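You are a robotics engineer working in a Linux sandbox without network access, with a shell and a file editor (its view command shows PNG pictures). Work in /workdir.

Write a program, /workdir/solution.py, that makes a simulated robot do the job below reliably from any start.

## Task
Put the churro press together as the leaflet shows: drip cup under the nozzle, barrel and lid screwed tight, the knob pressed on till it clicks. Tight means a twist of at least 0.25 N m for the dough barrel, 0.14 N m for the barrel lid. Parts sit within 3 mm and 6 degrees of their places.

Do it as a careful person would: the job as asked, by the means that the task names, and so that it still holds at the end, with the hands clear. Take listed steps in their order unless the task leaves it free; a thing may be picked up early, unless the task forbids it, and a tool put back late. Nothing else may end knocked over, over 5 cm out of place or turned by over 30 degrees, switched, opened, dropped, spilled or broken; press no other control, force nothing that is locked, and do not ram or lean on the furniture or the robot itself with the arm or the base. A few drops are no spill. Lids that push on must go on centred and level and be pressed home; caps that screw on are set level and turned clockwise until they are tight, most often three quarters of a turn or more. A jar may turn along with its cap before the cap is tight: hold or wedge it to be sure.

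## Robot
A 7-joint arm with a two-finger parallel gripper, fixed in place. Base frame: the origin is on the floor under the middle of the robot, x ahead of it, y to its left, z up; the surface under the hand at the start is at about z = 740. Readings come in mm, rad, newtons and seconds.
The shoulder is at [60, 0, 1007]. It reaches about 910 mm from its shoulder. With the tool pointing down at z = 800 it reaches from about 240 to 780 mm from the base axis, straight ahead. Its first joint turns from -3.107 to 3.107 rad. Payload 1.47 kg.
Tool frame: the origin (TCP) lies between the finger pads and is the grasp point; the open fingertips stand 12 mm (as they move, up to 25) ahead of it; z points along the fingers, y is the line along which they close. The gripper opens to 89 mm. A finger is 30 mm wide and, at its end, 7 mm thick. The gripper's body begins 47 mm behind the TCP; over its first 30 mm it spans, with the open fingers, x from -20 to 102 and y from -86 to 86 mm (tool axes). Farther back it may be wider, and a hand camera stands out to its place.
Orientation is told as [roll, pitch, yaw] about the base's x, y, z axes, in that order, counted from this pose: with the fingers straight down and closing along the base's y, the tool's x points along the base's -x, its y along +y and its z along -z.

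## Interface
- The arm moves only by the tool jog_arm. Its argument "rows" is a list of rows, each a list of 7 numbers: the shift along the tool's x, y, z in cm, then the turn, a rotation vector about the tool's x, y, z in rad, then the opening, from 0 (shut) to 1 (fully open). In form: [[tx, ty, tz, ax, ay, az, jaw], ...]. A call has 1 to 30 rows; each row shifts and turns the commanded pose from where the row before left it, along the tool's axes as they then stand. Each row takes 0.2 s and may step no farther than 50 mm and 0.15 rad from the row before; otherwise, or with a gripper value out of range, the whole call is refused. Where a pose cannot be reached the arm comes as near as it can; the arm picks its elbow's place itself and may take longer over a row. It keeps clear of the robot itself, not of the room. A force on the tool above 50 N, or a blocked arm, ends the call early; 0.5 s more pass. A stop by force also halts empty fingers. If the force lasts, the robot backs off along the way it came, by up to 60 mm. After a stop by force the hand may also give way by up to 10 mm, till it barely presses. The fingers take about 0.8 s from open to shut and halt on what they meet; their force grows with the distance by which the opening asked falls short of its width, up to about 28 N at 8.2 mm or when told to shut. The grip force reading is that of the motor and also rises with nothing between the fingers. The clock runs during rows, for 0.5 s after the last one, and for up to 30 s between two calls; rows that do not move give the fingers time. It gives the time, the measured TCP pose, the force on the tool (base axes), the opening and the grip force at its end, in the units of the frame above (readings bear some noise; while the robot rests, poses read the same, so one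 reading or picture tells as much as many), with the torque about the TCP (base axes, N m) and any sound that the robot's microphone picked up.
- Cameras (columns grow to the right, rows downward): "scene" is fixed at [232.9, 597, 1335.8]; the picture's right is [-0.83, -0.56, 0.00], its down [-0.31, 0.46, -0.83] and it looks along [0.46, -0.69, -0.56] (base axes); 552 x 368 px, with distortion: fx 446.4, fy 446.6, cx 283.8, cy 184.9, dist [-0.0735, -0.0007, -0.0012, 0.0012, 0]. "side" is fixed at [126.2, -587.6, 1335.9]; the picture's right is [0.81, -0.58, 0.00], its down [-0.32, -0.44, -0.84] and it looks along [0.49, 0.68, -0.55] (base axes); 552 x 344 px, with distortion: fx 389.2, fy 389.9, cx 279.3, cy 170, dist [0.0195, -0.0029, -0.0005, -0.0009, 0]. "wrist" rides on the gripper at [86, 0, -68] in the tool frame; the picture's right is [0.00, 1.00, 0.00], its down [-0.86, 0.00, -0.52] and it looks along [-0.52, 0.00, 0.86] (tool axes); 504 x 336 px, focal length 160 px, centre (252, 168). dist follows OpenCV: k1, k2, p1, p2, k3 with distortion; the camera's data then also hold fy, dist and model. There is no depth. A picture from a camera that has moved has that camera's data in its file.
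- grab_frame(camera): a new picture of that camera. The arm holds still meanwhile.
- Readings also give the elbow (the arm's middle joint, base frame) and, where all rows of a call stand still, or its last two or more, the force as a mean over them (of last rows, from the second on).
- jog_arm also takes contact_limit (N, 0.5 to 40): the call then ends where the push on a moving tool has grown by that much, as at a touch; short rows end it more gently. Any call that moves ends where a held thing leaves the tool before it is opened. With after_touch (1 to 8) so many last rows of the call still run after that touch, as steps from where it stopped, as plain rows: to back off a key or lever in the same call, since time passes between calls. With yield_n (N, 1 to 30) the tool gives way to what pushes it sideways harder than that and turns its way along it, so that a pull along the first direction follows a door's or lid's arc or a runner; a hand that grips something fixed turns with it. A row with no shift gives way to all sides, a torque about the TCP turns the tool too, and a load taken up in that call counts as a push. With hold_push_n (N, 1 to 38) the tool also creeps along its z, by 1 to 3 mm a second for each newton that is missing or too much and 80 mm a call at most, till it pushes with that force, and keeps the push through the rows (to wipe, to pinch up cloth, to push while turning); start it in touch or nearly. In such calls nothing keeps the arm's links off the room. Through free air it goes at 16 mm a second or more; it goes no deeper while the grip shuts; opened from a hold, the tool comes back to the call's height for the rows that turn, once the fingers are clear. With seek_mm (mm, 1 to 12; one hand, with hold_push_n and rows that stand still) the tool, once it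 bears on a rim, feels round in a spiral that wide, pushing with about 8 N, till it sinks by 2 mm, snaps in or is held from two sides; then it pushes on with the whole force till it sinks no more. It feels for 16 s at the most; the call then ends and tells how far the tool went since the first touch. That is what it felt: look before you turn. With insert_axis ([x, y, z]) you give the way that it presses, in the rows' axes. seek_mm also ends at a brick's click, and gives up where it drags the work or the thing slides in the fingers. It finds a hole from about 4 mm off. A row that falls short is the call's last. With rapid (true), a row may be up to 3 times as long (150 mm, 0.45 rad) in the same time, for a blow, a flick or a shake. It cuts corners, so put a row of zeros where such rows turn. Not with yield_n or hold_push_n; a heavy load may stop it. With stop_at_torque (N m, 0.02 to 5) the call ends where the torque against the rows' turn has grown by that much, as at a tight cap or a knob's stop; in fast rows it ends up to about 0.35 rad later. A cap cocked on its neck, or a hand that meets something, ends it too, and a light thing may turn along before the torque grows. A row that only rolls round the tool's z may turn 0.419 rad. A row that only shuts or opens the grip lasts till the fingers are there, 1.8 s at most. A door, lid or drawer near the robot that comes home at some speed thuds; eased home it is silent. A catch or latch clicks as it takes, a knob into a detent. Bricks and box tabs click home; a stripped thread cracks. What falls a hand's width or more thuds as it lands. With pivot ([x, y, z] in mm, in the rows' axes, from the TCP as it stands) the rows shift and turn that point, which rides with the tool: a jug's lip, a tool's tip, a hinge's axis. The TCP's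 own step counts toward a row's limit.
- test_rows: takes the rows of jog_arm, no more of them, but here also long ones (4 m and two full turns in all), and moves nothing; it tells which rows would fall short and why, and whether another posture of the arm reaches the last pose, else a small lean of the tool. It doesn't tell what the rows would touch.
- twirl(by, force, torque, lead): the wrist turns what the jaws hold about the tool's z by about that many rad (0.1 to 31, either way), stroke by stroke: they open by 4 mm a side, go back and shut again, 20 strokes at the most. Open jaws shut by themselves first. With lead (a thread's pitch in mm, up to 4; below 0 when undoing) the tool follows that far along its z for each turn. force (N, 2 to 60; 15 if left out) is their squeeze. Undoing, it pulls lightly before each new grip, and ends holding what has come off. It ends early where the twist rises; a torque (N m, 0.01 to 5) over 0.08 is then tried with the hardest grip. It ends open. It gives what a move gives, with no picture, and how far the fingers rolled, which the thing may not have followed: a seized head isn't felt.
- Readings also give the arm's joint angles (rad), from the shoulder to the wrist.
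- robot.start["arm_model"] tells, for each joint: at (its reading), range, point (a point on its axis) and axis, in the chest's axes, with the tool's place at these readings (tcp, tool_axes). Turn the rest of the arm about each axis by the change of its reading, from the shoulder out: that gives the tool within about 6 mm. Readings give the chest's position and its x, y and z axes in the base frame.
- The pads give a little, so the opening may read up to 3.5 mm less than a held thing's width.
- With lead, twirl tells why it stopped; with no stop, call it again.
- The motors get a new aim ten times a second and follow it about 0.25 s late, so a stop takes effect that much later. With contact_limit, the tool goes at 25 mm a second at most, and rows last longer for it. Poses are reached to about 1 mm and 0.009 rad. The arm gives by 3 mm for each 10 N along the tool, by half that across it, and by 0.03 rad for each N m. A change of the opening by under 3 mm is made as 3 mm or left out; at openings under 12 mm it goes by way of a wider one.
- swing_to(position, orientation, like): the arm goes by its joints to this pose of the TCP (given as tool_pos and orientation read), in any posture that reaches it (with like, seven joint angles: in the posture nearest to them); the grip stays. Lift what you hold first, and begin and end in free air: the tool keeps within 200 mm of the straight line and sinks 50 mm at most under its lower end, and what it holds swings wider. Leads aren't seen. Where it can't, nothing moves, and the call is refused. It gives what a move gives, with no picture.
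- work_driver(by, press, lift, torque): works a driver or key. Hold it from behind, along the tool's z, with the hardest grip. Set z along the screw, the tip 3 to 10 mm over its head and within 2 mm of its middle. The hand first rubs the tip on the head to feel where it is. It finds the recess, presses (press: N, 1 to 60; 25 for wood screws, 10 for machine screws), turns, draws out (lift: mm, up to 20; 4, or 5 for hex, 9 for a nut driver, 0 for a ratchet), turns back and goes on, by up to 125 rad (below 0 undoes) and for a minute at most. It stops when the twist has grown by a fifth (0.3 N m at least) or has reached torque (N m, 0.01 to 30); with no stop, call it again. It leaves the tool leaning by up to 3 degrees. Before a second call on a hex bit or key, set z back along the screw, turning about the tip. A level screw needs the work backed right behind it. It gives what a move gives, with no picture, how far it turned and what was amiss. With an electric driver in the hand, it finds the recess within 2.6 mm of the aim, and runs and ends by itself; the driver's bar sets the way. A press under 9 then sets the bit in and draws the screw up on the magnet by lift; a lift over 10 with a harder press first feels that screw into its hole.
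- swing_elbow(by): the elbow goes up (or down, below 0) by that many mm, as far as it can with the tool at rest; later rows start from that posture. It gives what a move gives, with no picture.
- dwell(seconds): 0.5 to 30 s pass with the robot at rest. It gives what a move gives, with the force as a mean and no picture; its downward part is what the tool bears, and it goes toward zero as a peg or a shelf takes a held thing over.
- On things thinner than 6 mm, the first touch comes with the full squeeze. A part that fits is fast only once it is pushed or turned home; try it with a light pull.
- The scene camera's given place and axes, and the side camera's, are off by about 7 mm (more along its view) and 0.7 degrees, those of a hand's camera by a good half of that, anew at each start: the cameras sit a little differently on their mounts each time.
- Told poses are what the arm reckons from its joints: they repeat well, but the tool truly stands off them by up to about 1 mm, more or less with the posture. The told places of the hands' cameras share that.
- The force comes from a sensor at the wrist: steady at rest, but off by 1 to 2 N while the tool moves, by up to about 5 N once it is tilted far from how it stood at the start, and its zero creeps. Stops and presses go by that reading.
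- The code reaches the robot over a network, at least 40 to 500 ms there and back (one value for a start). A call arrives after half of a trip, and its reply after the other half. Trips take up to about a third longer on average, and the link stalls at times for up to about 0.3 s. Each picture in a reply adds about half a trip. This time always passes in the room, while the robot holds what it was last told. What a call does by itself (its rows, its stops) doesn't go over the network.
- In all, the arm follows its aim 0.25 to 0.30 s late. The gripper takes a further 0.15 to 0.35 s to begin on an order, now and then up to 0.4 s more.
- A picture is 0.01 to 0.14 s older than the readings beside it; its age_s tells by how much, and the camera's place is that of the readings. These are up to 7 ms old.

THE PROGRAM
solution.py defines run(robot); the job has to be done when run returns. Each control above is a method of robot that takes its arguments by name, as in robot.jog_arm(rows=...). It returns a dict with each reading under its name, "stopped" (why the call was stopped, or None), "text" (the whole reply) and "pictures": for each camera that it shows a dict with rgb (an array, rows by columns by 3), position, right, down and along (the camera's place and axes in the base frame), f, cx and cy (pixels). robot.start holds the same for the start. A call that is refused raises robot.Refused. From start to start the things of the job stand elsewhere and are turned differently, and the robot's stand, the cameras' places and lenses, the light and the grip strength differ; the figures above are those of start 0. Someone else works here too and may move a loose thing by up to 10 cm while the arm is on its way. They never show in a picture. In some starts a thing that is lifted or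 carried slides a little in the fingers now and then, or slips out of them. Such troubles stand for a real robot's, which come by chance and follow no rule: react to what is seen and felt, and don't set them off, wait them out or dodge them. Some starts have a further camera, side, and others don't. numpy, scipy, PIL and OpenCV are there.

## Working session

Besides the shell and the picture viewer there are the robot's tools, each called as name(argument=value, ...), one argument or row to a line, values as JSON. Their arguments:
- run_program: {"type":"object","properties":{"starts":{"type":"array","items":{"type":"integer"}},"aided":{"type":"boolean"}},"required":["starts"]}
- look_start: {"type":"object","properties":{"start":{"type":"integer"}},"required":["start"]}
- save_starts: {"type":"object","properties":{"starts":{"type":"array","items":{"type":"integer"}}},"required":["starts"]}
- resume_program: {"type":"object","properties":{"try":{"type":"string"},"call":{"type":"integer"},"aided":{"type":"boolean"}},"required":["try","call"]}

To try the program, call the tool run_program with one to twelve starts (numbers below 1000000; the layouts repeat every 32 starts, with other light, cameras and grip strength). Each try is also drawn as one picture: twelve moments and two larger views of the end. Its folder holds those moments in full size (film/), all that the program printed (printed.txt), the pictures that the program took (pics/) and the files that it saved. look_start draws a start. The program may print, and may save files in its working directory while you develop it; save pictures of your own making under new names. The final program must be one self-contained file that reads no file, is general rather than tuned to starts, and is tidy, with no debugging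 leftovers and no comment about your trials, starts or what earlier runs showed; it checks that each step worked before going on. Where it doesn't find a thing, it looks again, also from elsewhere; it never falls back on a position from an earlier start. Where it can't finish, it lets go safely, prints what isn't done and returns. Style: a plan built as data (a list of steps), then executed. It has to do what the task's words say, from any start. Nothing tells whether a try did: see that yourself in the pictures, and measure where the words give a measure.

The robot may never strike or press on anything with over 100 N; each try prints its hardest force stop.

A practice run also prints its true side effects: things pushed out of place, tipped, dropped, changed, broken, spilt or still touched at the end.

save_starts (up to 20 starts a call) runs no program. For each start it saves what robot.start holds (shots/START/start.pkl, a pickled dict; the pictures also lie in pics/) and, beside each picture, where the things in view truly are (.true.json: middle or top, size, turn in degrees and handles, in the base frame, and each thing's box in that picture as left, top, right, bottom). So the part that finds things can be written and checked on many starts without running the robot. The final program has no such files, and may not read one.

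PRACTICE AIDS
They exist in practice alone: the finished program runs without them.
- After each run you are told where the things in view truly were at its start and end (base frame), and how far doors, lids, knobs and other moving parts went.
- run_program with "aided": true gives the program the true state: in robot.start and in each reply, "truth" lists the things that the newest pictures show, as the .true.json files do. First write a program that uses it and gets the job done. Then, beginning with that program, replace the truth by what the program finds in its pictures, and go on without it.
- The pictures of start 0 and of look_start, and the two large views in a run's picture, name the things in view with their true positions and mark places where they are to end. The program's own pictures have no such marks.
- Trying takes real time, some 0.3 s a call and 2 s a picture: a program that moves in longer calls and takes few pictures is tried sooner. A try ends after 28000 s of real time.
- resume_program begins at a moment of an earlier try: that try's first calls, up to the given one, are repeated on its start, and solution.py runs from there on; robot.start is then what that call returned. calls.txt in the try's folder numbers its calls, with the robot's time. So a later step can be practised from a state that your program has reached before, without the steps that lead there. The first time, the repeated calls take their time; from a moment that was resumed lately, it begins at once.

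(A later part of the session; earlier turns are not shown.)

```bash
cd /workdir; ls; wc -l dev/src/*; cat dev/src/1_geometry.py dev/src/2_shapes.py
```

```text
dev
pics
runs
shots
solution.py
start0
  228 dev/src/1_geometry.py
  108 dev/src/2_shapes.py
  230 dev/src/3_vision.py
  141 dev/src/4_arm.py
  609 dev/src/5_job.py
 1316 total
"""Puts the churro press together, finding its parts with the hand camera.

The job is the list PLAN near the end of this file, and run() works through it.
Lengths are in mm, angles in rad and forces in N; places are in the robot's base frame.
"""
from dataclasses import dataclass, field, replace
from itertools import product

import cv2
import numpy as np
from scipy.ndimage import gaussian_filter, map_coordinates
from scipy.spatial.transform import Rotation

PI = np.pi
UP = np.array([0.0, 0.0, 1.0])
TABLE = 740.0


# ------------------------------------------------------------------ geometry

def turn(vector):
    return Rotation.from_rotvec(vector).as_matrix()


def heading(angle):
    return np.array([np.cos(angle), np.sin(angle), 0.0])


def wrap(angle, period=2 * PI):
    return (angle + period / 2) % period - period / 2


def length(vectors):
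    return np.linalg.norm(vectors, axis=-1)


@dataclass(frozen=True)
class Frame:
    """A place p with axes R (as columns)."""
    p: np.ndarray
    R: np.ndarray

    @staticmethod
    def upright(p, yaw=0.0):
        return Frame(np.array(p, float), turn(yaw * UP))

    def __call__(self, points):
        return np.asarray(points, float) @ self.R.T + self.p

    def __matmul__(self, other):
        return Frame(self(other.p), self.R @ other.R)

    def local(self, points):
        return (points - self.p) @ self.R

    def inverse(self):
        return Frame(-self.p @ self.R, self.R.T)

    def nudged(self, step):
        """Shifted by step[:3] and turned about its own origin by step[3:] hundredths of a rad."""
        return Frame(self.p + step[:3], turn(step[3:] / 100) @ self.R)

    @property
    def yaw(self):
        return np.arctan2(self.R[1, 0], self.R[0, 0])

    @property
    def tilt(self):
        return np.arccos(np.clip(self.R[2, 2], -1, 1))


def slab(start, way, low, high):
    """The stretch of start + t * way that lies between low and high."""
    way = np.where(np.abs(way) < 1e-9, 1e-9, way)
    a, b = (low - start) / way, (high - start) / way
    return np.minimum(a, b), np.maximum(a, b)


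def segment(a, b, spacing):
    count = int(np.clip(length(b - a) / spacing, 3, 36))
    share = (np.arange(count)[:, None] + 0.5) / count
    return a + share * (b - a), np.tile((b - a) / length(b - a), (count, 1))


def circle(middle, radius, spacing):
    angles = np.linspace(0, 2 * PI, int(np.clip(2 * PI * radius / spacing, 12, 72)), endpoint=False)
    out = np.stack([np.cos(angles), np.sin(angles), 0 * angles], 1)
    return middle + radius * out, np.cross(UP, out)


@dataclass(frozen=True)
class Tube:
    """An upright cylinder, perhaps bored; lines names those of its edges that show in a picture."""
    radius: float
    bottom: float
    top: float
    bore: float = 0.0
    lines: tuple = ("top", "bore", "foot", "sides")
    x: float = 0.0
    y: float = 0.0

    def edges(self, eye, spacing):
        rims = {"top": (self.radius, self.top), "bore": (self.bore, self.top), "foot": (self.radius, self.bottom)}
        found = [circle(np.array([self.x, self.y, z]), radius, spacing)
                 for name, (radius, z) in rims.items() if name in self.lines and radius > 0]
        away = np.hypot(eye[0] - self.x, eye[1] - self.y)
        if "sides" in self.lines and away > 1.2 * self.radius:
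            for sign in (-1, 1):
                angle = np.arctan2(eye[1] - self.y, eye[0] - self.x) + sign * np.arccos(self.radius / away)
                side = self.radius * heading(angle) + (self.x, self.y, 0)
                found.append(segment(side + self.bottom * UP, side + self.top * UP, 1.5 * spacing))
        return found

    def hides(self, points, eye, grow):
        way = eye - points
        first, last = slab(points[:, 2], way[:, 2], self.bottom - grow, self.top + grow)
        first, last = np.maximum(first, 0), np.minimum(last, 1)
        start, way = points[:, :2] - (self.x, self.y), way[:, :2]
        nearest = np.clip(-(start * way).sum(1) / ((way * way).sum(1) + 1e-9), first, last)
        radii = [length(start + t[:, None] * way) for t in (nearest, first, last)]
        return (first < last) & (radii[0] < self.radius + grow) & (np.maximum(*radii[1:]) > self.bore - grow)

    def distance(self, points):
        radial = length(points[..., :2] - (self.x, self.y)) - self.radius
        axial = np.maximum(self.bottom - points[..., 2], points[..., 2] - self.top)
        return np.hypot(np.maximum(radial, 0), np.maximum(axial, 0)) + np.minimum(np.maximum(radial, axial), 0)

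    def skin(self):
        heights = np.linspace(self.bottom, self.top, 2 + int((self.top - self.bottom) / 20))
        return np.vstack([circle(np.array([self.x, self.y, z]), self.radius, 14)[0] for z in heights])

    def face(self):
        """Points on the top face."""
        shares = (0.5,) if self.radius - self.bore < 9 else (0.35, 0.7)
        return np.vstack([circle(np.array([self.x, self.y, self.top]), self.bore + s * (self.radius - self.bore), 5)[0]
                          for s in shares])

    def flank(self):
        return circle(np.array([self.x, self.y, (self.bottom + self.top) / 2]), self.radius, 4)[0]


@dataclass(frozen=True)
class Block:
    """A box, given by its spans along x, y and z."""
    x: tuple
    y: tuple
    z: tuple
    lines: tuple = ("top", "foot")

    @property
    def spans(self):
        return np.sort([self.x, self.y, self.z], 1).T.astype(float)

    @property
    def top(self):
        return max(self.z)

    def outline(self, z, spacing):
        corners = [np.array([self.x[i], self.y[j], z], float) for i, j in ((0, 0), (1, 0), (1, 1), (0, 1))]
        return [segment(corners[k - 1], corners[k], spacing) for k in range(4)]

    def edges(self, eye, spacing):
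        return [line for name, z in zip(("foot", "top"), self.z) if name in self.lines
                for line in self.outline(z, spacing)]

    def hides(self, points, eye, grow):
        low, high = self.spans
        first, last = slab(points, eye - points, low - grow, high + grow)
        return np.maximum(first.max(1), 0) < np.minimum(last.min(1), 1)

    def distance(self, points):
        low, high = self.spans
        out = np.maximum(low - points, points - high)
        return length(np.maximum(out, 0)) + np.minimum(out.max(-1), 0)

    def skin(self):
        low, high = self.spans
        grid = np.array(list(product(*(np.linspace(a, b, 2 + int((b - a) / 13)) for a, b in zip(low, high)))))
        return grid[((grid == low) | (grid == high)).any(1)]

    def face(self):
        low, high = self.spans
        return np.array([[*(low + (u, v, 0) * (high - low))[:2], self.top]
                         for u, v in product(np.linspace(0.1, 0.9, 8), np.linspace(0.15, 0.85, 6))])

    def flank(self):
        return np.vstack([points for points, _ in self.outline(np.mean(self.z), 20)])


@dataclass(frozen=True)
class Rim(Block):
    """The low wall round a tray."""
    WALL = 8

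    def hides(self, points, eye, grow):
        return np.zeros(len(points), bool)

    def distance(self, points):
        low, high = self.spans
        inside = np.minimum(points - low, high - points)[..., :2].min(-1)
        return np.maximum(super().distance(points), inside - self.WALL)


@dataclass(frozen=True)
class Mapped:
    """A solid as it looks when it is turned or squashed by a matrix, then shifted."""
    solid: object
    matrix: np.ndarray
    shift: np.ndarray = 0.0

    def forth(self, points):
        return points @ self.matrix.T + self.shift

    def back(self, points):
        return (points - self.shift) @ np.linalg.inv(self.matrix).T

    def edges(self, eye, spacing):
        return [(self.forth(points), tangents @ self.matrix.T)
                for points, tangents in self.solid.edges(self.back(eye), spacing)]

    def hides(self, points, eye, grow):
        return self.solid.hides(self.back(points), self.back(eye), grow)

    def face(self):
        return self.forth(self.solid.face())

    def flank(self):
        return self.forth(self.solid.flank())


# ------------------------------------------------------------------ the things

# Middle and spread of each colour in (red - green) / sum, (green - blue) / sum and log brightness.
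COLOURS = {"red": ((0.29, 0.015, 4.7), (0.14, 0.04, 0.9)), "white": ((0.0, 0.0, 5.35), (0.04, 0.04, 0.55)),
           "brass": ((0.10, 0.22, 4.6), (0.06, 0.06, 0.7)), "orange": ((0.16, 0.13, 5.1), (0.07, 0.05, 0.45)),
           "wood": ((0.04, 0.09, 5.4), (0.045, 0.05, 0.3)), "black": ((0.0, 0.0, 3.6), (0.05, 0.05, 0.7)),
           "steel": ((0.0, 0.0, 5.1), (0.05, 0.05, 0.7)), "slate": ((-0.02, -0.02, 4.7), (0.04, 0.04, 0.6)),
           "paper": ((0.0, 0.0, 5.2), (0.04, 0.04, 0.4))}


@dataclass(frozen=True)
class Shape:
    """Solids about the middle of a thing's underside. It is searched for by the top face of the first."""
    colour: str
    solids: tuple
    period: float = 0.0      # the turn after which it looks the same again; 0 for round things
    rest: float = 4.0        # height of its underside over the table, as it is laid out
    shiny: bool = False      # glare may take its colour away

    @property
    def height(self):
        return max(solid.top for solid in self.solids)

    def distance(self, points):
        return np.min([solid.distance(points) for solid in self.solids], 0)

    def skin(self):
        return np.vstack([solid.skin() for solid in self.solids])


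# The stand's origin lies under its collar; its x axis points to the front, where the cup goes in.
STAND = Shape("red", period=2 * PI, rest=0.0, solids=(
    Block((-49.5, 85.3), (-80, 80), (0, 10.5), lines=("top",)),
    Tube(33, 64, 94, bore=27.5, lines=("top", "bore", "sides")),
    Tube(33, 64, 91.8, bore=25.3, lines=("bore",)),
    Tube(33, 64, 72, bore=15, lines=()),
    Tube(8, 12, 84, y=60, lines=("top",)),
    Tube(8, 12, 84, y=-60, lines=("top",)),
    Block((-7, 7), (32, 60), (66, 82), lines=()),
    Block((-7, 7), (-60, -32), (66, 82), lines=()),
    Block((-33, 28), (30, 34), (12, 20), lines=()),
    Block((-33, 28), (-34, -30), (12, 20), lines=())))
CUP = Shape("white", (Tube(28, 0, 18, bore=24.8, lines=("top", "bore")), Tube(26, 0, 2, lines=())))
NOZZLE = Shape("brass", (Tube(24.5, 11.5, 18, bore=8, lines=("top", "foot")), Tube(12, 0, 11.5, lines=())))
RING = Shape("orange", (Tube(24.3, 0, 6, bore=16.6),), rest=12.0)
BARREL = Shape("steel", (Tube(24.5, 0, 110, bore=21.5),))
ROD = Shape("steel", (Tube(3.2, 139, 166, lines=("top", "sides")), Tube(4.8, 16, 139, lines=("sides",))))
PLUNGER = Shape("white", (Tube(20.5, 0, 16), *ROD.solids))
LID = Shape("red", (Tube(29, 0, 19, bore=7),))
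HANDLE = Shape("wood", period=PI, solids=(
    Block((-60, 60), (-11, 11), (0, 18)), Tube(6, 0, 17.9, bore=3.9, lines=("bore",))))
KNOB = Shape("black", (Tube(13, 11, 21, lines=("top", "sides")), Tube(11, 0, 11, lines=("foot", "sides")),
                       Tube(3, 21, 24, lines=())))
TRAY = Shape("slate", (Rim((-130, 130), (-100, 100), (0, 13), lines=("top",)),), period=PI, rest=0.0)
LEAFLET_FOOT = Shape("paper", (Block((0, 20), (-210, 210), (0, 1), lines=("top",)),), period=PI, rest=0.0)
LEAFLET = Shape("paper", (Block((0, 40), (-215, 215), (0, 320)),))
LEAFLET_LEAN = 0.58


def fingertip(opening):
    """How far the fingertips stand ahead of the TCP."""
    return np.sqrt(55 ** 2 - (opening / 2 - 9) ** 2) - 29.9


def fingers(opening):
    """The fingers with their links, in the tool frame."""
    half, tip = opening / 2, fingertip(opening)
    return [Block((-width, width), (side * half, side * (half + thick)), (tip - far, tip - near), lines=())
            for side in (-1, 1)
            for width, thick, near, far in ((15, 7.5, 0, 18), (15, 14, 18, 42), (12, 26, 42, 62), (12, 42, 62, 95))]


HAND_BODY = (Block((-21, 21), (-50, 50), (-77, -46)), Block((-34, 34), (-52, 52), (-170, -77)),
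             Block((-56, -30), (-22, 22), (-130, -80)), Block((20, 85), (-10, 10), (-115, -77)),
             Block((68, 102), (-18, 18), (-88, -50)))


@dataclass(frozen=True)
class Pads:
    """The outline of the finger pads as the hand camera sees it."""
    opening: float
    LINES = np.array([((11, 0, -2.4), (-11, 0, -2.4)), ((-14, 0, -6), (-14, 0, -34)), ((15, 3, -2.2), (15, 5.5, -2.2)),
                      ((15, 7.7, -4), (15, 7.7, -16)), ((15, 8.8, -22), (15, 8.8, -40))])

    def edges(self, eye, spacing):
        lines = self.LINES + (0, self.opening / 2, fingertip(self.opening))
        return [segment(*(line * (1, side, 1)), spacing) for line in lines for side in (-1, 1)]

    def hides(self, points, eye, grow):
        return np.zeros(len(points), bool)


@dataclass(eq=False)
class Thing:
    name: str
    shape: Shape
    pose: Frame = None

    def distance(self, points):
        return self.shape.distance(self.pose.local(points))

    def covers(self, point):
        """Whether the thing lies over or under a point; the stand's plate is left out, as things may lie on it."""
        x, y, _ = self.pose.local(point)
        solids = self.shape.solids[self.shape is STAND:]
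        return any(solid.distance(np.array([x, y, solid.top - 0.5])) < 3 for solid in solids)
```

```bash
cd /workdir; cat dev/src/3_vision.py
```

```text
# ------------------------------------------------------------------ seeing

SURE = 0.38


def camera_frame(picture):
    u, _, v = np.linalg.svd(np.stack([picture[axis] for axis in ("right", "down", "along")], 1))
    return Frame(np.array(picture["position"], float), u @ v)


def likeness(rgb, colour, shade=1.0):
    """How well pixels fit a named colour, from 0 to 1."""
    total = rgb.sum(-1) + 30
    red, green, blue = np.moveaxis(rgb, -1, 0)
    traits = np.stack([(red - green) / total, (green - blue) / total, np.log(shade * total / 3)], -1)
    middle, spread = COLOURS[colour]
    glare = 0.35 * (rgb.max(-1) > 235)
    return np.maximum(np.exp(-0.5 * (((traits - middle) / spread) ** 2).sum(-1)), glare)


class View:
    """A picture of the hand camera; rig is that camera's told pose on the tool."""
    BODY_ROW = 288      # the gripper's body fills the picture below this row

    def __init__(self, picture, rig, opening):
        self.image = gaussian_filter(picture["rgb"].astype(np.float32), (0.6, 0.6, 0))
        self.focal, self.middle = picture["f"], np.array([picture["cx"], picture["cy"]]) - 0.5
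        self.told = camera_frame(picture)
        self.tool = self.told @ rig.inverse()
        self.hand = Thing("fingers", Shape("black", (*fingers(opening), Pads(opening))), self.tool)

    def pixels(self, camera, points):
        seen = camera.local(points)
        return self.middle + self.focal * seen[..., :2] / np.maximum(seen[..., 2:], 1.0)

    def frames(self, camera, points):
        """Which points lie inside the picture."""
        column, row = np.moveaxis(self.pixels(camera, points), -1, 0)
        return ((camera.local(points)[..., 2] > 20) & (row > 4) & (row < self.BODY_ROW)
                & (column > 4) & (column < self.image.shape[1] - 5))

    def colours(self, pixels):
        where = [pixels[..., 1], pixels[..., 0]]
        return np.stack([map_coordinates(self.image[..., k], where, order=1, mode="nearest") for k in range(3)], -1)

    def edges(self, pixels, normals, reach):
        """Offset (px) and contrast of the best colour edge along each normal."""
        grain = max(0.25, reach / 10)
        steps = grain * np.arange(-np.ceil(reach / grain) - 4, np.ceil(reach / grain) + 5)
        colours = self.colours(pixels[:, None] + normals[:, None] * steps[:, None])
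        slope, steps = length(colours[:, 4:] - colours[:, :-4]), steps[2:-2]
        peaks = (slope[:, 1:-1] >= slope[:, 2:]) & (slope[:, 1:-1] > slope[:, :-2])
        worth = slope[:, 1:-1] * peaks * np.exp(-(steps[1:-1] / reach) ** 2)
        rows, best = np.arange(len(pixels)), worth.argmax(1) + 1
        before, peak, after = (slope[rows, best + k] for k in (-1, 0, 1))
        between = np.clip(0.5 * (before - after) / np.minimum(before - 2 * peak + after, -1e-6), -1, 1)
        return steps[best] + grain * between, peak * peaks.any(1)


class Sight:
    """Finds things in views and measures them by their edges."""

    def __init__(self):
        self.mount = Frame.upright((0, 0, 0))     # where the camera truly sits, in its told frame

    def camera(self, view):
        return view.told @ self.mount

    def visible(self, view, thing, points, others):
        camera = self.camera(view)
        free = view.frames(camera, points)
        for other in {thing, view.hand, *others} if thing is not view.hand else ():
            local, eye = other.pose.local(points), other.pose.local(camera.p)
            for solid in other.shape.solids:
                free &= ~solid.hides(local, eye, -0.15 if other is thing else 0.6)
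        return free

    def match(self, view, thing, others, reach):
        """The thing's visible edge points (in its own frame), each with the edge found next to it."""
        camera = self.camera(view)
        eye = thing.pose.local(camera.p)
        spacing = 3 * length(eye) / view.focal
        points, tangents = (np.vstack(rows) for rows in zip(
            *(line for solid in thing.shape.solids for line in solid.edges(eye, spacing))))
        free = self.visible(view, thing, thing.pose(points), others)
        points, tangents = points[free], tangents[free]
        pixels = view.pixels(camera, thing.pose(points))
        along = view.pixels(camera, thing.pose(points + 0.1 * tangents)) - pixels
        normals = along[:, ::-1] * (1, -1) / (length(along)[:, None] + 1e-9)
        offset, contrast = view.edges(pixels, normals, reach)
        return points, normals, pixels + normals * offset[:, None], contrast ** 2 / (contrast ** 2 + 6 ** 2), offset

    def fit(self, views, freedoms, others=(), mount=None, reaches=(3.5, 2.2, 1.5, 1.2)):
        """Moves things till their edges lie on those in the views.

        freedoms tells for each thing how it may move: six rows of steps as for Frame.nudged, each as
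        large as is plausible. With mount, such rows for the camera, that is fitted along with them.
        """
        things = list(freedoms)
        others = {*things, *others}
        starts, mount_start = [thing.pose for thing in things], self.mount
        bases = [*freedoms.values(), np.zeros((6, 6)) if mount is None else mount]
        state = np.zeros((len(bases), 6))
        for reach in reaches:
            matches = [(view, thing, self.match(view, thing, others, reach))
                       for view in views for thing in things + [view.hand] * (mount is not None)]
            for _ in range(3):
                normal, pull = np.eye(state.size), -state.ravel()
                for view, thing, (points, normals, found, trust, _) in matches:
                    camera, pose = self.camera(view), thing.pose
                    seen = camera.local(pose(points))
                    miss = ((view.pixels(camera, pose(points)) - found) * normals).sum(1)
                    slope = np.c_[normals, -(normals * seen[:, :2]).sum(1) / seen[:, 2]] * view.focal / seen[:, 2:]
                    rows = np.zeros((len(points), *state.shape))
                    rows[:, -1] = -np.c_[slope, np.cross(seen, slope) / 100] @ bases[-1].T
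                    if thing in freedoms:
                        way = slope @ camera.R.T
                        rows[:, things.index(thing)] = np.c_[way, np.cross(points @ pose.R.T, way) / 100] @ freedoms[thing].T
                    rows = rows.reshape(-1, state.size)
                    weight = 2 * trust / (1 + (miss / (0.25 * reach)) ** 2)
                    normal += rows.T @ (weight[:, None] * rows)
                    pull = pull - rows.T @ (weight * miss)
                state += np.linalg.solve(normal, pull).reshape(state.shape)
                for thing, start, base, amounts in zip(things, starts, bases, state):
                    thing.pose = start.nudged(amounts @ base)
                self.mount = mount_start.nudged(state[-1] @ bases[-1])

    def support(self, views, thing, others=()):
        """The share of the thing's visible edges that the views bear out; 0 if too little of it shows."""
        matches = [self.match(view, thing, others, 1.2) for view in views]
        marks = np.concatenate([trust * np.exp(-(offset / 0.7) ** 2) for *_, trust, offset in matches])
        return marks.sum() / max(len(marks), 16)

    def find_mount(self, views):
        """Places the camera on the hand by the outline of the open fingers."""
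        tries = []
        for shift in product((-5, 5), (0,), (-12, 0, 12)):
            self.mount = Frame.upright(shift)
            self.fit(views, {}, mount=np.diag([6, 6, 10, 0, 0, 1.0]), reaches=(10, 7, 5, 3, 2))
            tries.append((sum(self.support([view], view.hand) for view in views), self.mount))
        self.mount = max(tries, key=lambda entry: entry[0])[1]

    def tint(self, views, thing, others=()):
        """How well the visible part of the thing's first solid has its colour, in the light or in the hand's shade."""
        solid, marks = thing.shape.solids[0], []
        points = thing.pose(np.vstack([solid.face(), solid.flank()]))
        for view in views:
            rgb = view.colours(view.pixels(self.camera(view), points[self.visible(view, thing, points, others)]))
            shade = 2.0 if length(thing.pose.p - view.tool.p) < 150 else 1.0
            marks.extend(np.maximum(likeness(rgb, thing.shape.colour), likeness(rgb, thing.shape.colour, shade)))
        return sum(marks) / max(len(marks), 4)

    def guesses(self, views, shape, height, area, count):
        """The likeliest upright poses of a shape within an area, by the outline and colour of its top face."""
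        face = shape.solids[0]
        outline, tangents = (np.vstack(rows) for rows in zip(*face.edges(1e4 * UP, 1.0)))
        middle = (outline.min(0) + outline.max(0)) / 2 * (1, 1, 0)
        outline, inside = outline - middle, face.face() - middle
        extent = length(outline[:, :2]).max()
        cell = 2.0 if extent < 70 else 3.0
        size = int(extent / cell) + 2
        grid = np.stack(np.meshgrid(*(np.arange(a - size * cell, b + size * cell, cell) for a, b in zip(*area)),
                                    [height + outline[:, 2].max()], indexing="ij"), -1)[:, :, 0]
        maps, cover = 0.0, 0.0
        for view in views:
            camera = self.camera(view)
            rgb = cv2.remap(view.image, view.pixels(camera, grid).astype(np.float32), None, cv2.INTER_LINEAR)
            dx, dy = np.gradient(rgb, axis=(0, 1))
            xx, xy, yy = (gaussian_filter((a * b).sum(-1), 0.8) for a, b in ((dx, dx), (dx, dy), (dy, dy)))
            shown = view.frames(camera, grid)
            traits = [(yy - xx) / (xx + yy + 60), -2 * xy / (xx + yy + 60), likeness(rgb, shape.colour)]
            maps, cover = maps + shown * np.stack(traits), cover + shown
        maps = (maps / np.maximum(cover, 1)).astype(np.float32)

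        def average(layer, points, weights):
            kernel = np.zeros((2 * size + 1, 2 * size + 1), np.float32)
            np.add.at(kernel, tuple(np.round(points[:, :2] / cell).astype(int).T + size), weights / len(points))
            return cv2.filter2D(maps[layer], -1, kernel)[size:-size, size:-size]

        yaws = np.arange(-PI / 2, PI / 2, 2 * cell / extent) if shape.period else np.zeros(1)
        scores = []
        for yaw in yaws:
            axes, angles = turn(yaw * UP).T, 2 * (np.arctan2(tangents[:, 1], tangents[:, 0]) + yaw)
            edge = average(0, outline @ axes, np.cos(angles)) + average(1, outline @ axes, np.sin(angles))
            scores.append(np.maximum(edge, 0) * (0.1 + average(2, inside @ axes, 1.0)))
        best, which, places = np.max(scores, 0), np.argmax(scores, 0), grid[size:-size, size:-size, :2]
        poses = []
        for _ in range(count):
            peak = np.unravel_index(best.argmax(), best.shape)
            for flip in (0, PI) if shape.period > PI else (0,):
                poses.append(Frame.upright((*places[peak], height), yaws[which[peak]] + flip) @ Frame.upright(-middle))
            best[length(places - places[peak]) < 0.7 * extent] = 0
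        return poses

    def merit(self, views, thing, others):
        """How surely the thing is where it is supposed to be; SURE or more if it is."""
        least = 0.8 if thing.shape.shiny else 0.3
        return self.support(views, thing, others) * min(1.0, least + 2 * self.tint(views, thing, others))

    def choose(self, views, thing, others, poses, freedom, reaches):
        """Fits the thing from each of some poses and gives it the best outcome, if that is a sure one."""
        others = [other for other in others if other is not thing]
        best, found = SURE, None
        for pose in poses:
            guess = replace(thing, pose=pose)
            self.fit(views, {guess: freedom}, others, reaches=reaches)
            merit = self.merit(views, guess, others)
            if merit > best:
                best, found = merit + 0.02, guess.pose
        thing.pose = found or thing.pose
        return found is not None

    def confirm(self, views, thing, others, freedom=None, shifts=(0,)):
        """Refines the thing's pose if it is about where it was supposed to be, or at one of the shifts from there."""
        poses = [Frame(thing.pose.p + shift, thing.pose.R) for shift in shifts]
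        freedom = lying(thing.shape) if freedom is None else freedom
        return self.choose(views, thing, others, poses, freedom, (5, 3.5, 2.2, 1.5, 1.2))

    def search(self, views, thing, others, area):
        """Looks for the thing standing anywhere in the area, clear of the others."""
        poses = [pose for pose in self.guesses(views, thing.shape, TABLE + thing.shape.rest, area, 5)
                 if not any(other.covers(pose.p) for other in others if other is not thing)]
        return self.choose(views, thing, others, poses, lying(thing.shape, 5), (5, 5, 3.5, 2.2, 1.5))


def lying(shape, heights=1.5):
    """How a thing that stands upright may be off its supposed pose, as rows for Sight.fit."""
    return np.diag([5, 5, heights, 0, 0, 5 if shape.period else 0])
```

```bash
cd /workdir; cat dev/src/4_arm.py; cat dev/harness.py dev/lib.py dev/lg.sh dev/sub.py dev/build.sh dev/exp.sh dev/sh.py
```

```text
# ------------------------------------------------------------------ moving

SHOULDER = np.array([60.0, 0.0, 1007.0])
WIDE = 88.7     # the gripper's full opening


class Setback(Exception):
    """Something did not go as planned; the step may be tried again."""


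def azimuth(point):
    return np.arctan2(point[1] - SHOULDER[1], point[0] - SHOULDER[0])


@dataclass(frozen=True)
class Stance:
    """A pose of the tool, fingers down. The camera is on the side it is facing; lean swings the tips that way."""
    p: np.ndarray
    facing: float
    lean: float = 0.0

    @property
    def frame(self):
        return Frame(self.p, turn(self.facing * UP) @ turn((0, -self.lean, 0)) @ np.diag([1.0, -1.0, -1.0]))

    @staticmethod
    def putting(point, place, facing, lean=0.0):
        """The stance that puts a point of the tool frame at a place."""
        return Stance(place - Stance(np.zeros(3), facing, lean).frame(point), facing, lean)

    def moved(self, shift):
        return replace(self, p=self.p + shift)

    def toward(self, other, share):
        return Stance(self.p + share * (other.p - self.p), self.facing + share * (other.facing - self.facing),
                      self.lean + share * (other.lean - self.lean))

    def slack(self):
        """How much farther the arm could stretch."""
        frame = self.frame
        x, y, z = frame.local(SHOULDER) + (0, 0, 247)
        return 649 - np.hypot(z, np.hypot(x, y) - 76)

    def reachable(self):
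        return self.slack() > 7 and abs(self.facing - azimuth(self.p)) < 2.3

    def drawn_in(self):
        """The nearest stance toward the robot that the arm can stretch to."""
        stance = self
        while stance.slack() < 9 and stance.p[0] > 300:
            stance = stance.moved(-4 * heading(azimuth(self.p)))
        return stance


class Arm:
    """The robot's controls in terms of stances."""

    def __init__(self, robot):
        self.robot = robot
        self.read(robot.start)
        self.jaw = min(self.opening, WIDE)
        self.rig = self.tool.inverse() @ camera_frame(robot.start["pictures"]["wrist"])

    def read(self, reply):
        axes = Rotation.from_euler("xyz", reply["orientation"]).as_matrix() @ np.diag([-1.0, 1.0, -1.0])
        self.tool = Frame(np.array(reply["tool_pos"], float), axes)
        self.opening, self.joints = reply["opening"], reply["joint angles"]
        self.force = np.array(reply.get("mean force", reply["wrist_force"]), float)
        self.text, self.stopped = reply["text"], reply["stopped"]

    @property
    def stance(self):
        rough = self.joints[0] - self.joints[6]
        facing = np.arctan2(self.tool.R[0, 1], -self.tool.R[1, 1])
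        return Stance(self.tool.p, rough + wrap(facing - rough), np.arcsin(self.tool.R[2, 0]))

    def look(self):
        view = View(self.robot.grab_frame(camera="wrist")["pictures"]["wrist"], self.rig, self.opening)
        self.tool = view.tool
        return view

    def jog(self, steps, **options):
        """Runs steps (shift in mm and turn, both in the tool's axes) till they end or one is stopped."""
        rows = [[*(float(mm) / 10 for mm in step[:3]), *map(float, step[3:]), self.jaw / WIDE] for step in steps]
        for first in range(0, len(rows), 30):
            self.read(self.robot.jog_arm(rows=rows[first:first + 30], **options))
            if self.stopped:
                return

    def steps(self, goal, pace):
        start = self.stance
        swing = np.hypot(goal.facing - start.facing, goal.lean - start.lean)
        count = int(max(length(goal.p - start.p) / pace, swing / 0.12)) + 1
        frames = [self.tool] + [start.toward(goal, (k + 1) / count).frame for k in range(count)]
        changes = [a.inverse() @ b for a, b in zip(frames, frames[1:])]
        return [np.r_[change.p, Rotation.from_matrix(change.R).as_rotvec()] for change in changes]

    def move(self, goal, pace=35.0):
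        """Goes straight to a stance through free air."""
        for _ in range(3):
            self.jog(self.steps(goal, pace))
            if self.stopped:
                raise Setback(f"the arm was stopped: {self.stopped}")
            if length(self.tool.p - goal.p) < 4:
                return
        raise Setback("the arm did not get where it was sent")

    def settle(self, goal, point=(0, 0, 0), within=0.8):
        """Trims the pose till a point of the tool frame is right over the place it has in the goal."""
        for _ in range(4):
            miss = goal.frame(point) - self.tool(point)
            askew = Rotation.from_matrix(self.tool.R.T @ goal.frame.R).as_rotvec()
            if length(miss[:2]) < within and abs(miss[2]) < 1 and length(askew) < 0.012:
                return
            askew *= 0.8 * (length(askew) > 0.008)
            gain = 0.6 if length(miss) < 1.5 else 1.0
            self.jog([np.r_[gain * miss @ self.tool.R - np.cross(askew, point), askew], np.zeros(6)])
            if self.stopped:
                raise Setback(f"the arm was stopped: {self.stopped}")

    def feel(self, shift, pace=2.0, limit=4.0):
        """Shifts the tool slowly; True if it met something on the way."""
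        count = int(length(shift) / pace) + 1
        self.jog([np.r_[shift @ self.tool.R / count, 0, 0, 0]] * count, contact_limit=limit)
        if self.stopped and "as much as was asked" not in self.stopped:
            raise Setback(f"the arm was stopped: {self.stopped}")
        return bool(self.stopped)

    def press(self, force, rows=5, **options):
        """Pushes straight down."""
        self.jog([np.zeros(6)] * rows, hold_push_n=force, insert_axis=(-UP @ self.tool.R).tolist(), **options)

    def grip(self, opening):
        self.jaw = min(opening, WIDE)
        self.jog([np.zeros(6)])

    def twirl(self, angle, torque, lead):
        self.read(self.robot.twirl(by=angle, force=25, torque=torque, lead=lead))
        self.jaw = min(self.opening, WIDE)


# ======================= development harness =======================
import pickle as _pk, time as _tm, traceback as _tb
np.set_printoptions(suppress=True,precision=1,linewidth=200)
_LOG=[]; _TR={}
def _brief(r):
    skip=('t:','tool_pos','orientation','wrist_force','moment','opening','finger_force','joint','elbow','chest','mean force','stopped')
    ex=[l for l in r['text'].split('\n') if not l.startswith(skip)]
    return f"t{r['t']} {r['tool_pos']} {r['orientation']} F{r.get('mean force',r['wrist_force'])} o{r['opening']} g{r['finger_force']} {r['stopped'] or ''} {ex or ''}"
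class _Robot:
    def __init__(s,r): s.r=r; s.start=r.start; s.Refused=r.Refused; s.n=0; s.last=r.start; s.shots=[]
    def __getattr__(s,name):
        def call(**kw):
            r=getattr(s.r,name)(**kw); s.n+=1
            for t in r.get('truth',[]) or []: _TR[t['name']]=t
            if name=='grab_frame':
                s.shots.append({'pictures':r['pictures'],'truth':r.get('truth'),'state':s.last,'call':s.n}); _say(f'#{s.n} PIC {len(s.shots)-1}')
            else:
                s.last=r; _say(f"#{s.n} {name[:4]}{len(kw.get('rows',[]))} {({k:v for k,v in kw.items() if k not in('rows','insert_axis')}) or ''} {_brief(r)}")
            return r
        return call
_F=open('log.txt','w')
def _say(*a): print(*a,file=_F,flush=True)
def _err(thing):
    t=_TR.get({'stand':'press stand','press':'press stand'}.get(thing.name,thing.name))
    if t is None or thing.pose is None: return ""
    if not hasattr(thing.shape.solids[0],"top"): thing=replace(thing,shape=RING)
    c=thing.pose((18,0,47) if thing.name in('stand','press') else (0,0,thing.shape.height/2))
    return f"err{c-np.array(t['centre'])} true{t['centre']} y{t['yaw']:.0f} tilt{t['tilt']}"
def _enc(sh):
    N={k:v for k,v in globals().items() if isinstance(v,Shape)}
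    def so(x):
        if isinstance(x,Mapped): return (so(x.solid),x.matrix,x.shift)
        return next((k,i) for k,v in N.items() for i,y in enumerate(v.solids) if y is x)
    return next((k for k,v in N.items() if v is sh),None) or ('STAND' if len(sh.solids)>1 else 'RING',[so(x) for x in sh.solids],sh.shiny)
def _wrap_sight(name):
    f=getattr(Sight,name)
    def g(self,views,thing,others,*a,**k):
        before=thing.pose; m=[]; me=Sight.merit
        def merit(s,v,t,o):
            x=me(s,v,t,o); m.append(f"{s.support(v,t,o):.2f}/{s.tint(v,t,o):.2f}"); return x
        Sight.merit=merit
        ok=f(self,views,thing,others,*a,**k); Sight.merit=me
        p=thing.pose
        _say(f"     {name} {thing.name} {'ok' if ok else 'FAILED'} {' '.join(m[:6])}",*([] if p is None else [p.p,f"y{np.degrees(p.yaw):.1f} tilt{np.degrees(p.tilt):.1f}",'' if before is None else f"d{p.p-before.p}",_err(thing)]))
        _LOG.append((name,len(_R[0].shots)-1,len(views),thing.name,ok,mvec(self.mount),{t.name:(t.pose.p,t.pose.R,_enc(t.shape)) for t in [*others,thing] if t.pose is not None},None if before is None else (before.p,before.R)))
        return ok
    setattr(Sight,name,g)
def mvec(m): return np.r_[m.p,Rotation.from_matrix(m.R).as_rotvec()*100]
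_wrap_sight('confirm'); _wrap_sight('search')
def _wrap_job(name):
    f=getattr(Job,name)
    def g(self,*a,**k):
        _say(f"== {name} {getattr(a[0],'name','') if a else ''}"); return f(self,*a,**k)
    setattr(Job,name,g)
for _n in ('pick','present','insert','check_seated','find','let_go','rise_clear','recover','locate'):
    if hasattr(Job,_n): _wrap_job(_n)
_si=Setback.__init__
def _sinit(s,*a): _say('!!!! SETBACK',*a); Exception.__init__(s,*a)
Setback.__init__=_sinit
_run=run; _R=[None]
def run(robot):
    r=_R[0]=_Robot(robot); t0=_tm.process_time()
    try: _run(r)
    except Exception: _say(_tb.format_exc()); print(_tb.format_exc()[-600:])
    finally:
        _pk.dump(r.shots,open('shots.pkl','wb')); _pk.dump(_LOG,open('fits.pkl','wb')); _pk.dump(robot.start,open('start.pkl','wb'))
        print('calls',r.n,'pics',len(r.shots),'cpu',round(_tm.process_time()-t0))
import glob,pickle,time,json,sys,os
for f in sorted(glob.glob('/workdir/dev/src/[0-9]*.py')): exec(compile(open(f).read(),f,'exec'))
np.set_printoptions(suppress=True,precision=2,linewidth=170)
SH={'press stand':STAND,'drip cup':CUP,'star nozzle':NOZZLE,'sealing ring':RING,'plunger':PLUNGER,'cross handle':HANDLE,'dough barrel':BARREL,'barrel lid':LID,'top knob':KNOB}
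def toolof(st): return Frame(np.array(st['tool_pos'],float),Rotation.from_euler('xyz',st['orientation']).as_matrix()@np.diag([-1.,1,-1]))
def views_of(run):
    S=[s for s in pickle.load(open(f'/workdir/runs/{run}/shots.pkl','rb')) if 'wrist' in s['pictures']]
    V=[]; st=pickle.load(open(f'/workdir/shots/{run.split("start")[1]}/start.pkl','rb')); rig=toolof(st).inverse()@camera_frame(st['pictures']['wrist'])
    for s in S:
        v=View(s['pictures']['wrist'],rig,s['state']['opening']); v.raw=s['pictures']['wrist']['rgb']; v.truth=s.get('truth'); V.append(v)
    return V
def true_things(truth):
    out={}
    for t in truth:
        if t['name'] not in SH: continue
        sh=SH[t['name']]; c=np.array(t['centre'],float); yaw=np.radians(t['yaw']); c[2]=t['foot_top_z'][0]
        if sh is STAND: yaw-=PI/2; c-=18*heading(yaw)
        out[t['name']]=Thing(t['name'],sh,Frame.upright(c,yaw))
    return out
def overlay(sight,v,things,box=None,sc=3,others=None):
    im=cv2.resize(v.raw[...,::-1],None,fx=sc,fy=sc,interpolation=cv2.INTER_CUBIC)
    for t in things:
        pts,n,found,trust,off=sight.match(v,t,others or things,1.2)
        for q,w,o in zip((v.pixels(sight.camera(v),t.pose(pts))+.5)*sc-.5,trust,off):
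            cv2.circle(im,(int(q[0]*16),int(q[1]*16)),16,(0,255,0) if w>.5 and abs(o)<.6 else (255,0,255),-1,cv2.LINE_AA,4)
    if box: im=im[int(box[1]*sc):int(box[3]*sc),int(box[0]*sc):int(box[2]*sc)]
    return im
def tile(ims,nc,path='/workdir/dev/a.png'):
    ims=list(ims)
    while len(ims)%nc: ims.append(ims[0]*0)
    cv2.imwrite(path,np.vstack([np.hstack(ims[i:i+nc]) for i in range(0,len(ims),nc)]))
def mvec(m): return np.r_[m.p,Rotation.from_matrix(m.R).as_rotvec()*100]
STARTS=(0,1,2,3,5,6,7,9,14,17,20,21)
def sight_of(s):
    S=Sight(); S.mount=Frame.upright((0,0,0)).nudged(np.array(json.load(open('/workdir/dev/cal.json'))[str(s)])); return S
NAMES={**SH,'stand':STAND}
def dec(e):
    if isinstance(e,str): return globals()[e]
    def so(x): return Mapped(so(x[0]),x[1],x[2]) if len(x)==3 else globals()[x[0]].solids[x[1]]
    return replace(globals()[e[0]],solids=tuple(so(x) for x in e[1]),shiny=e[2])
def run_data(run):
    d=f'/workdir/runs/{run}/'; st=pickle.load(open(d+'start.pkl','rb')); rig=toolof(st).inverse()@camera_frame(st['pictures']['wrist'])
    V=[]
    for s in pickle.load(open(d+'shots.pkl','rb')):
        v=View(s['pictures']['wrist'],rig,s['state']['opening']); v.raw=s['pictures']['wrist']['rgb']; v.truth=s.get('truth'); v.call=s['call']; V.append(v)
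    F=[]
    for kind,k,n,name,ok,m,poses,before in pickle.load(open(d+'fits.pkl','rb')):
        S=Sight(); S.mount=Frame.upright((0,0,0)).nudged(m); T={a:Thing(a,dec(b[2]) if len(b)>2 else NAMES[a],Frame(*b[:2])) for a,b in poses.items()}
        F.append(dict(kind=kind,k=k,views=V[k-n+1:k+1],name=name,ok=ok,S=S,T=T,before=before and Frame(*before)))
    return V,F
def show_fit(f,box=(122,20,382,250),sc=2.5,refit=False):
    t=f['T'][f['name']]
    if refit: f['S'].fit(f['views'],{t:lying(t.shape)},f['T'].values(),reaches=(5,3.5,2.2,1.5,1.2))
    im=overlay(f['S'],f['views'][-1],[t],box,sc,list(f['T'].values())); cv2.putText(im,f"{f['k']} {f['name']}",(3,14),0,.5,(255,0,255),1); return im
#!/bin/bash
# lg.sh RUN 'from' 'to' [width]
cut -c1-${4:-170} /workdir/runs/$1/log.txt | sed -n "/$2/,/$3/p" | grep -v "^#[0-9]* PIC" | awk '/jog/{if($0~/stopped|limit|hold_push/)print;next}{print}' | sed 's/the force on the tool changed.*/TOUCH/; s/contact_limit/cl/'
def sub(f,a,b):
    f='/workdir/dev/src/'+{'g':'1_geometry','s':'2_shapes','v':'3_vision','a':'4_arm','j':'5_job'}[f]+'.py'
    s=open(f).read(); assert s.count(a)==1,(f,s.count(a),a); open(f,'w').write(s.replace(a,b))
#!/bin/bash
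cd /workdir; cat dev/src/[0-9]*.py > dev/clean.py
if [ "$1" = final ]; then cp dev/clean.py solution.py; else cat dev/clean.py dev/harness.py > solution.py; fi
python -c "import ast;ast.parse(open('solution.py').read())" && python -m pyflakes dev/clean.py 2>/dev/null; wc -l solution.py
#!/bin/bash
# usage: dev/exp.sh file.py  -> clean + file (defines run) + harness
cd /workdir; cat dev/src/[0-9]*.py $1 dev/harness.py > solution.py
import pickle,cv2,numpy as np,sys,glob
run=sorted(glob.glob(f'runs/{sys.argv[1]}*'))[-1]
S=pickle.load(open(f'{run}/shots.pkl','rb'))
idx=eval(sys.argv[2]); nc=int(sys.argv[3]) if len(sys.argv)>3 else 3; sc=float(sys.argv[4]) if len(sys.argv)>4 else 1
box=eval(sys.argv[5]) if len(sys.argv)>5 else (0,0,504,336)
ims=[]
for i in idx:
    im=cv2.resize(list(S[i]['pictures'].values())[0]['rgb'][...,::-1],(504,336))[box[1]:box[3],box[0]:box[2]]
    im=cv2.resize(im,None,fx=sc,fy=sc,interpolation=cv2.INTER_CUBIC); cv2.putText(im,str(i),(3,16),0,.6,(255,0,255),2); ims.append(im)
while len(ims)%nc: ims.append(ims[0]*0)
cv2.imwrite('dev/a.png',np.vstack([np.hstack(ims[i:i+nc]) for i in range(0,len(ims),nc)]))
```

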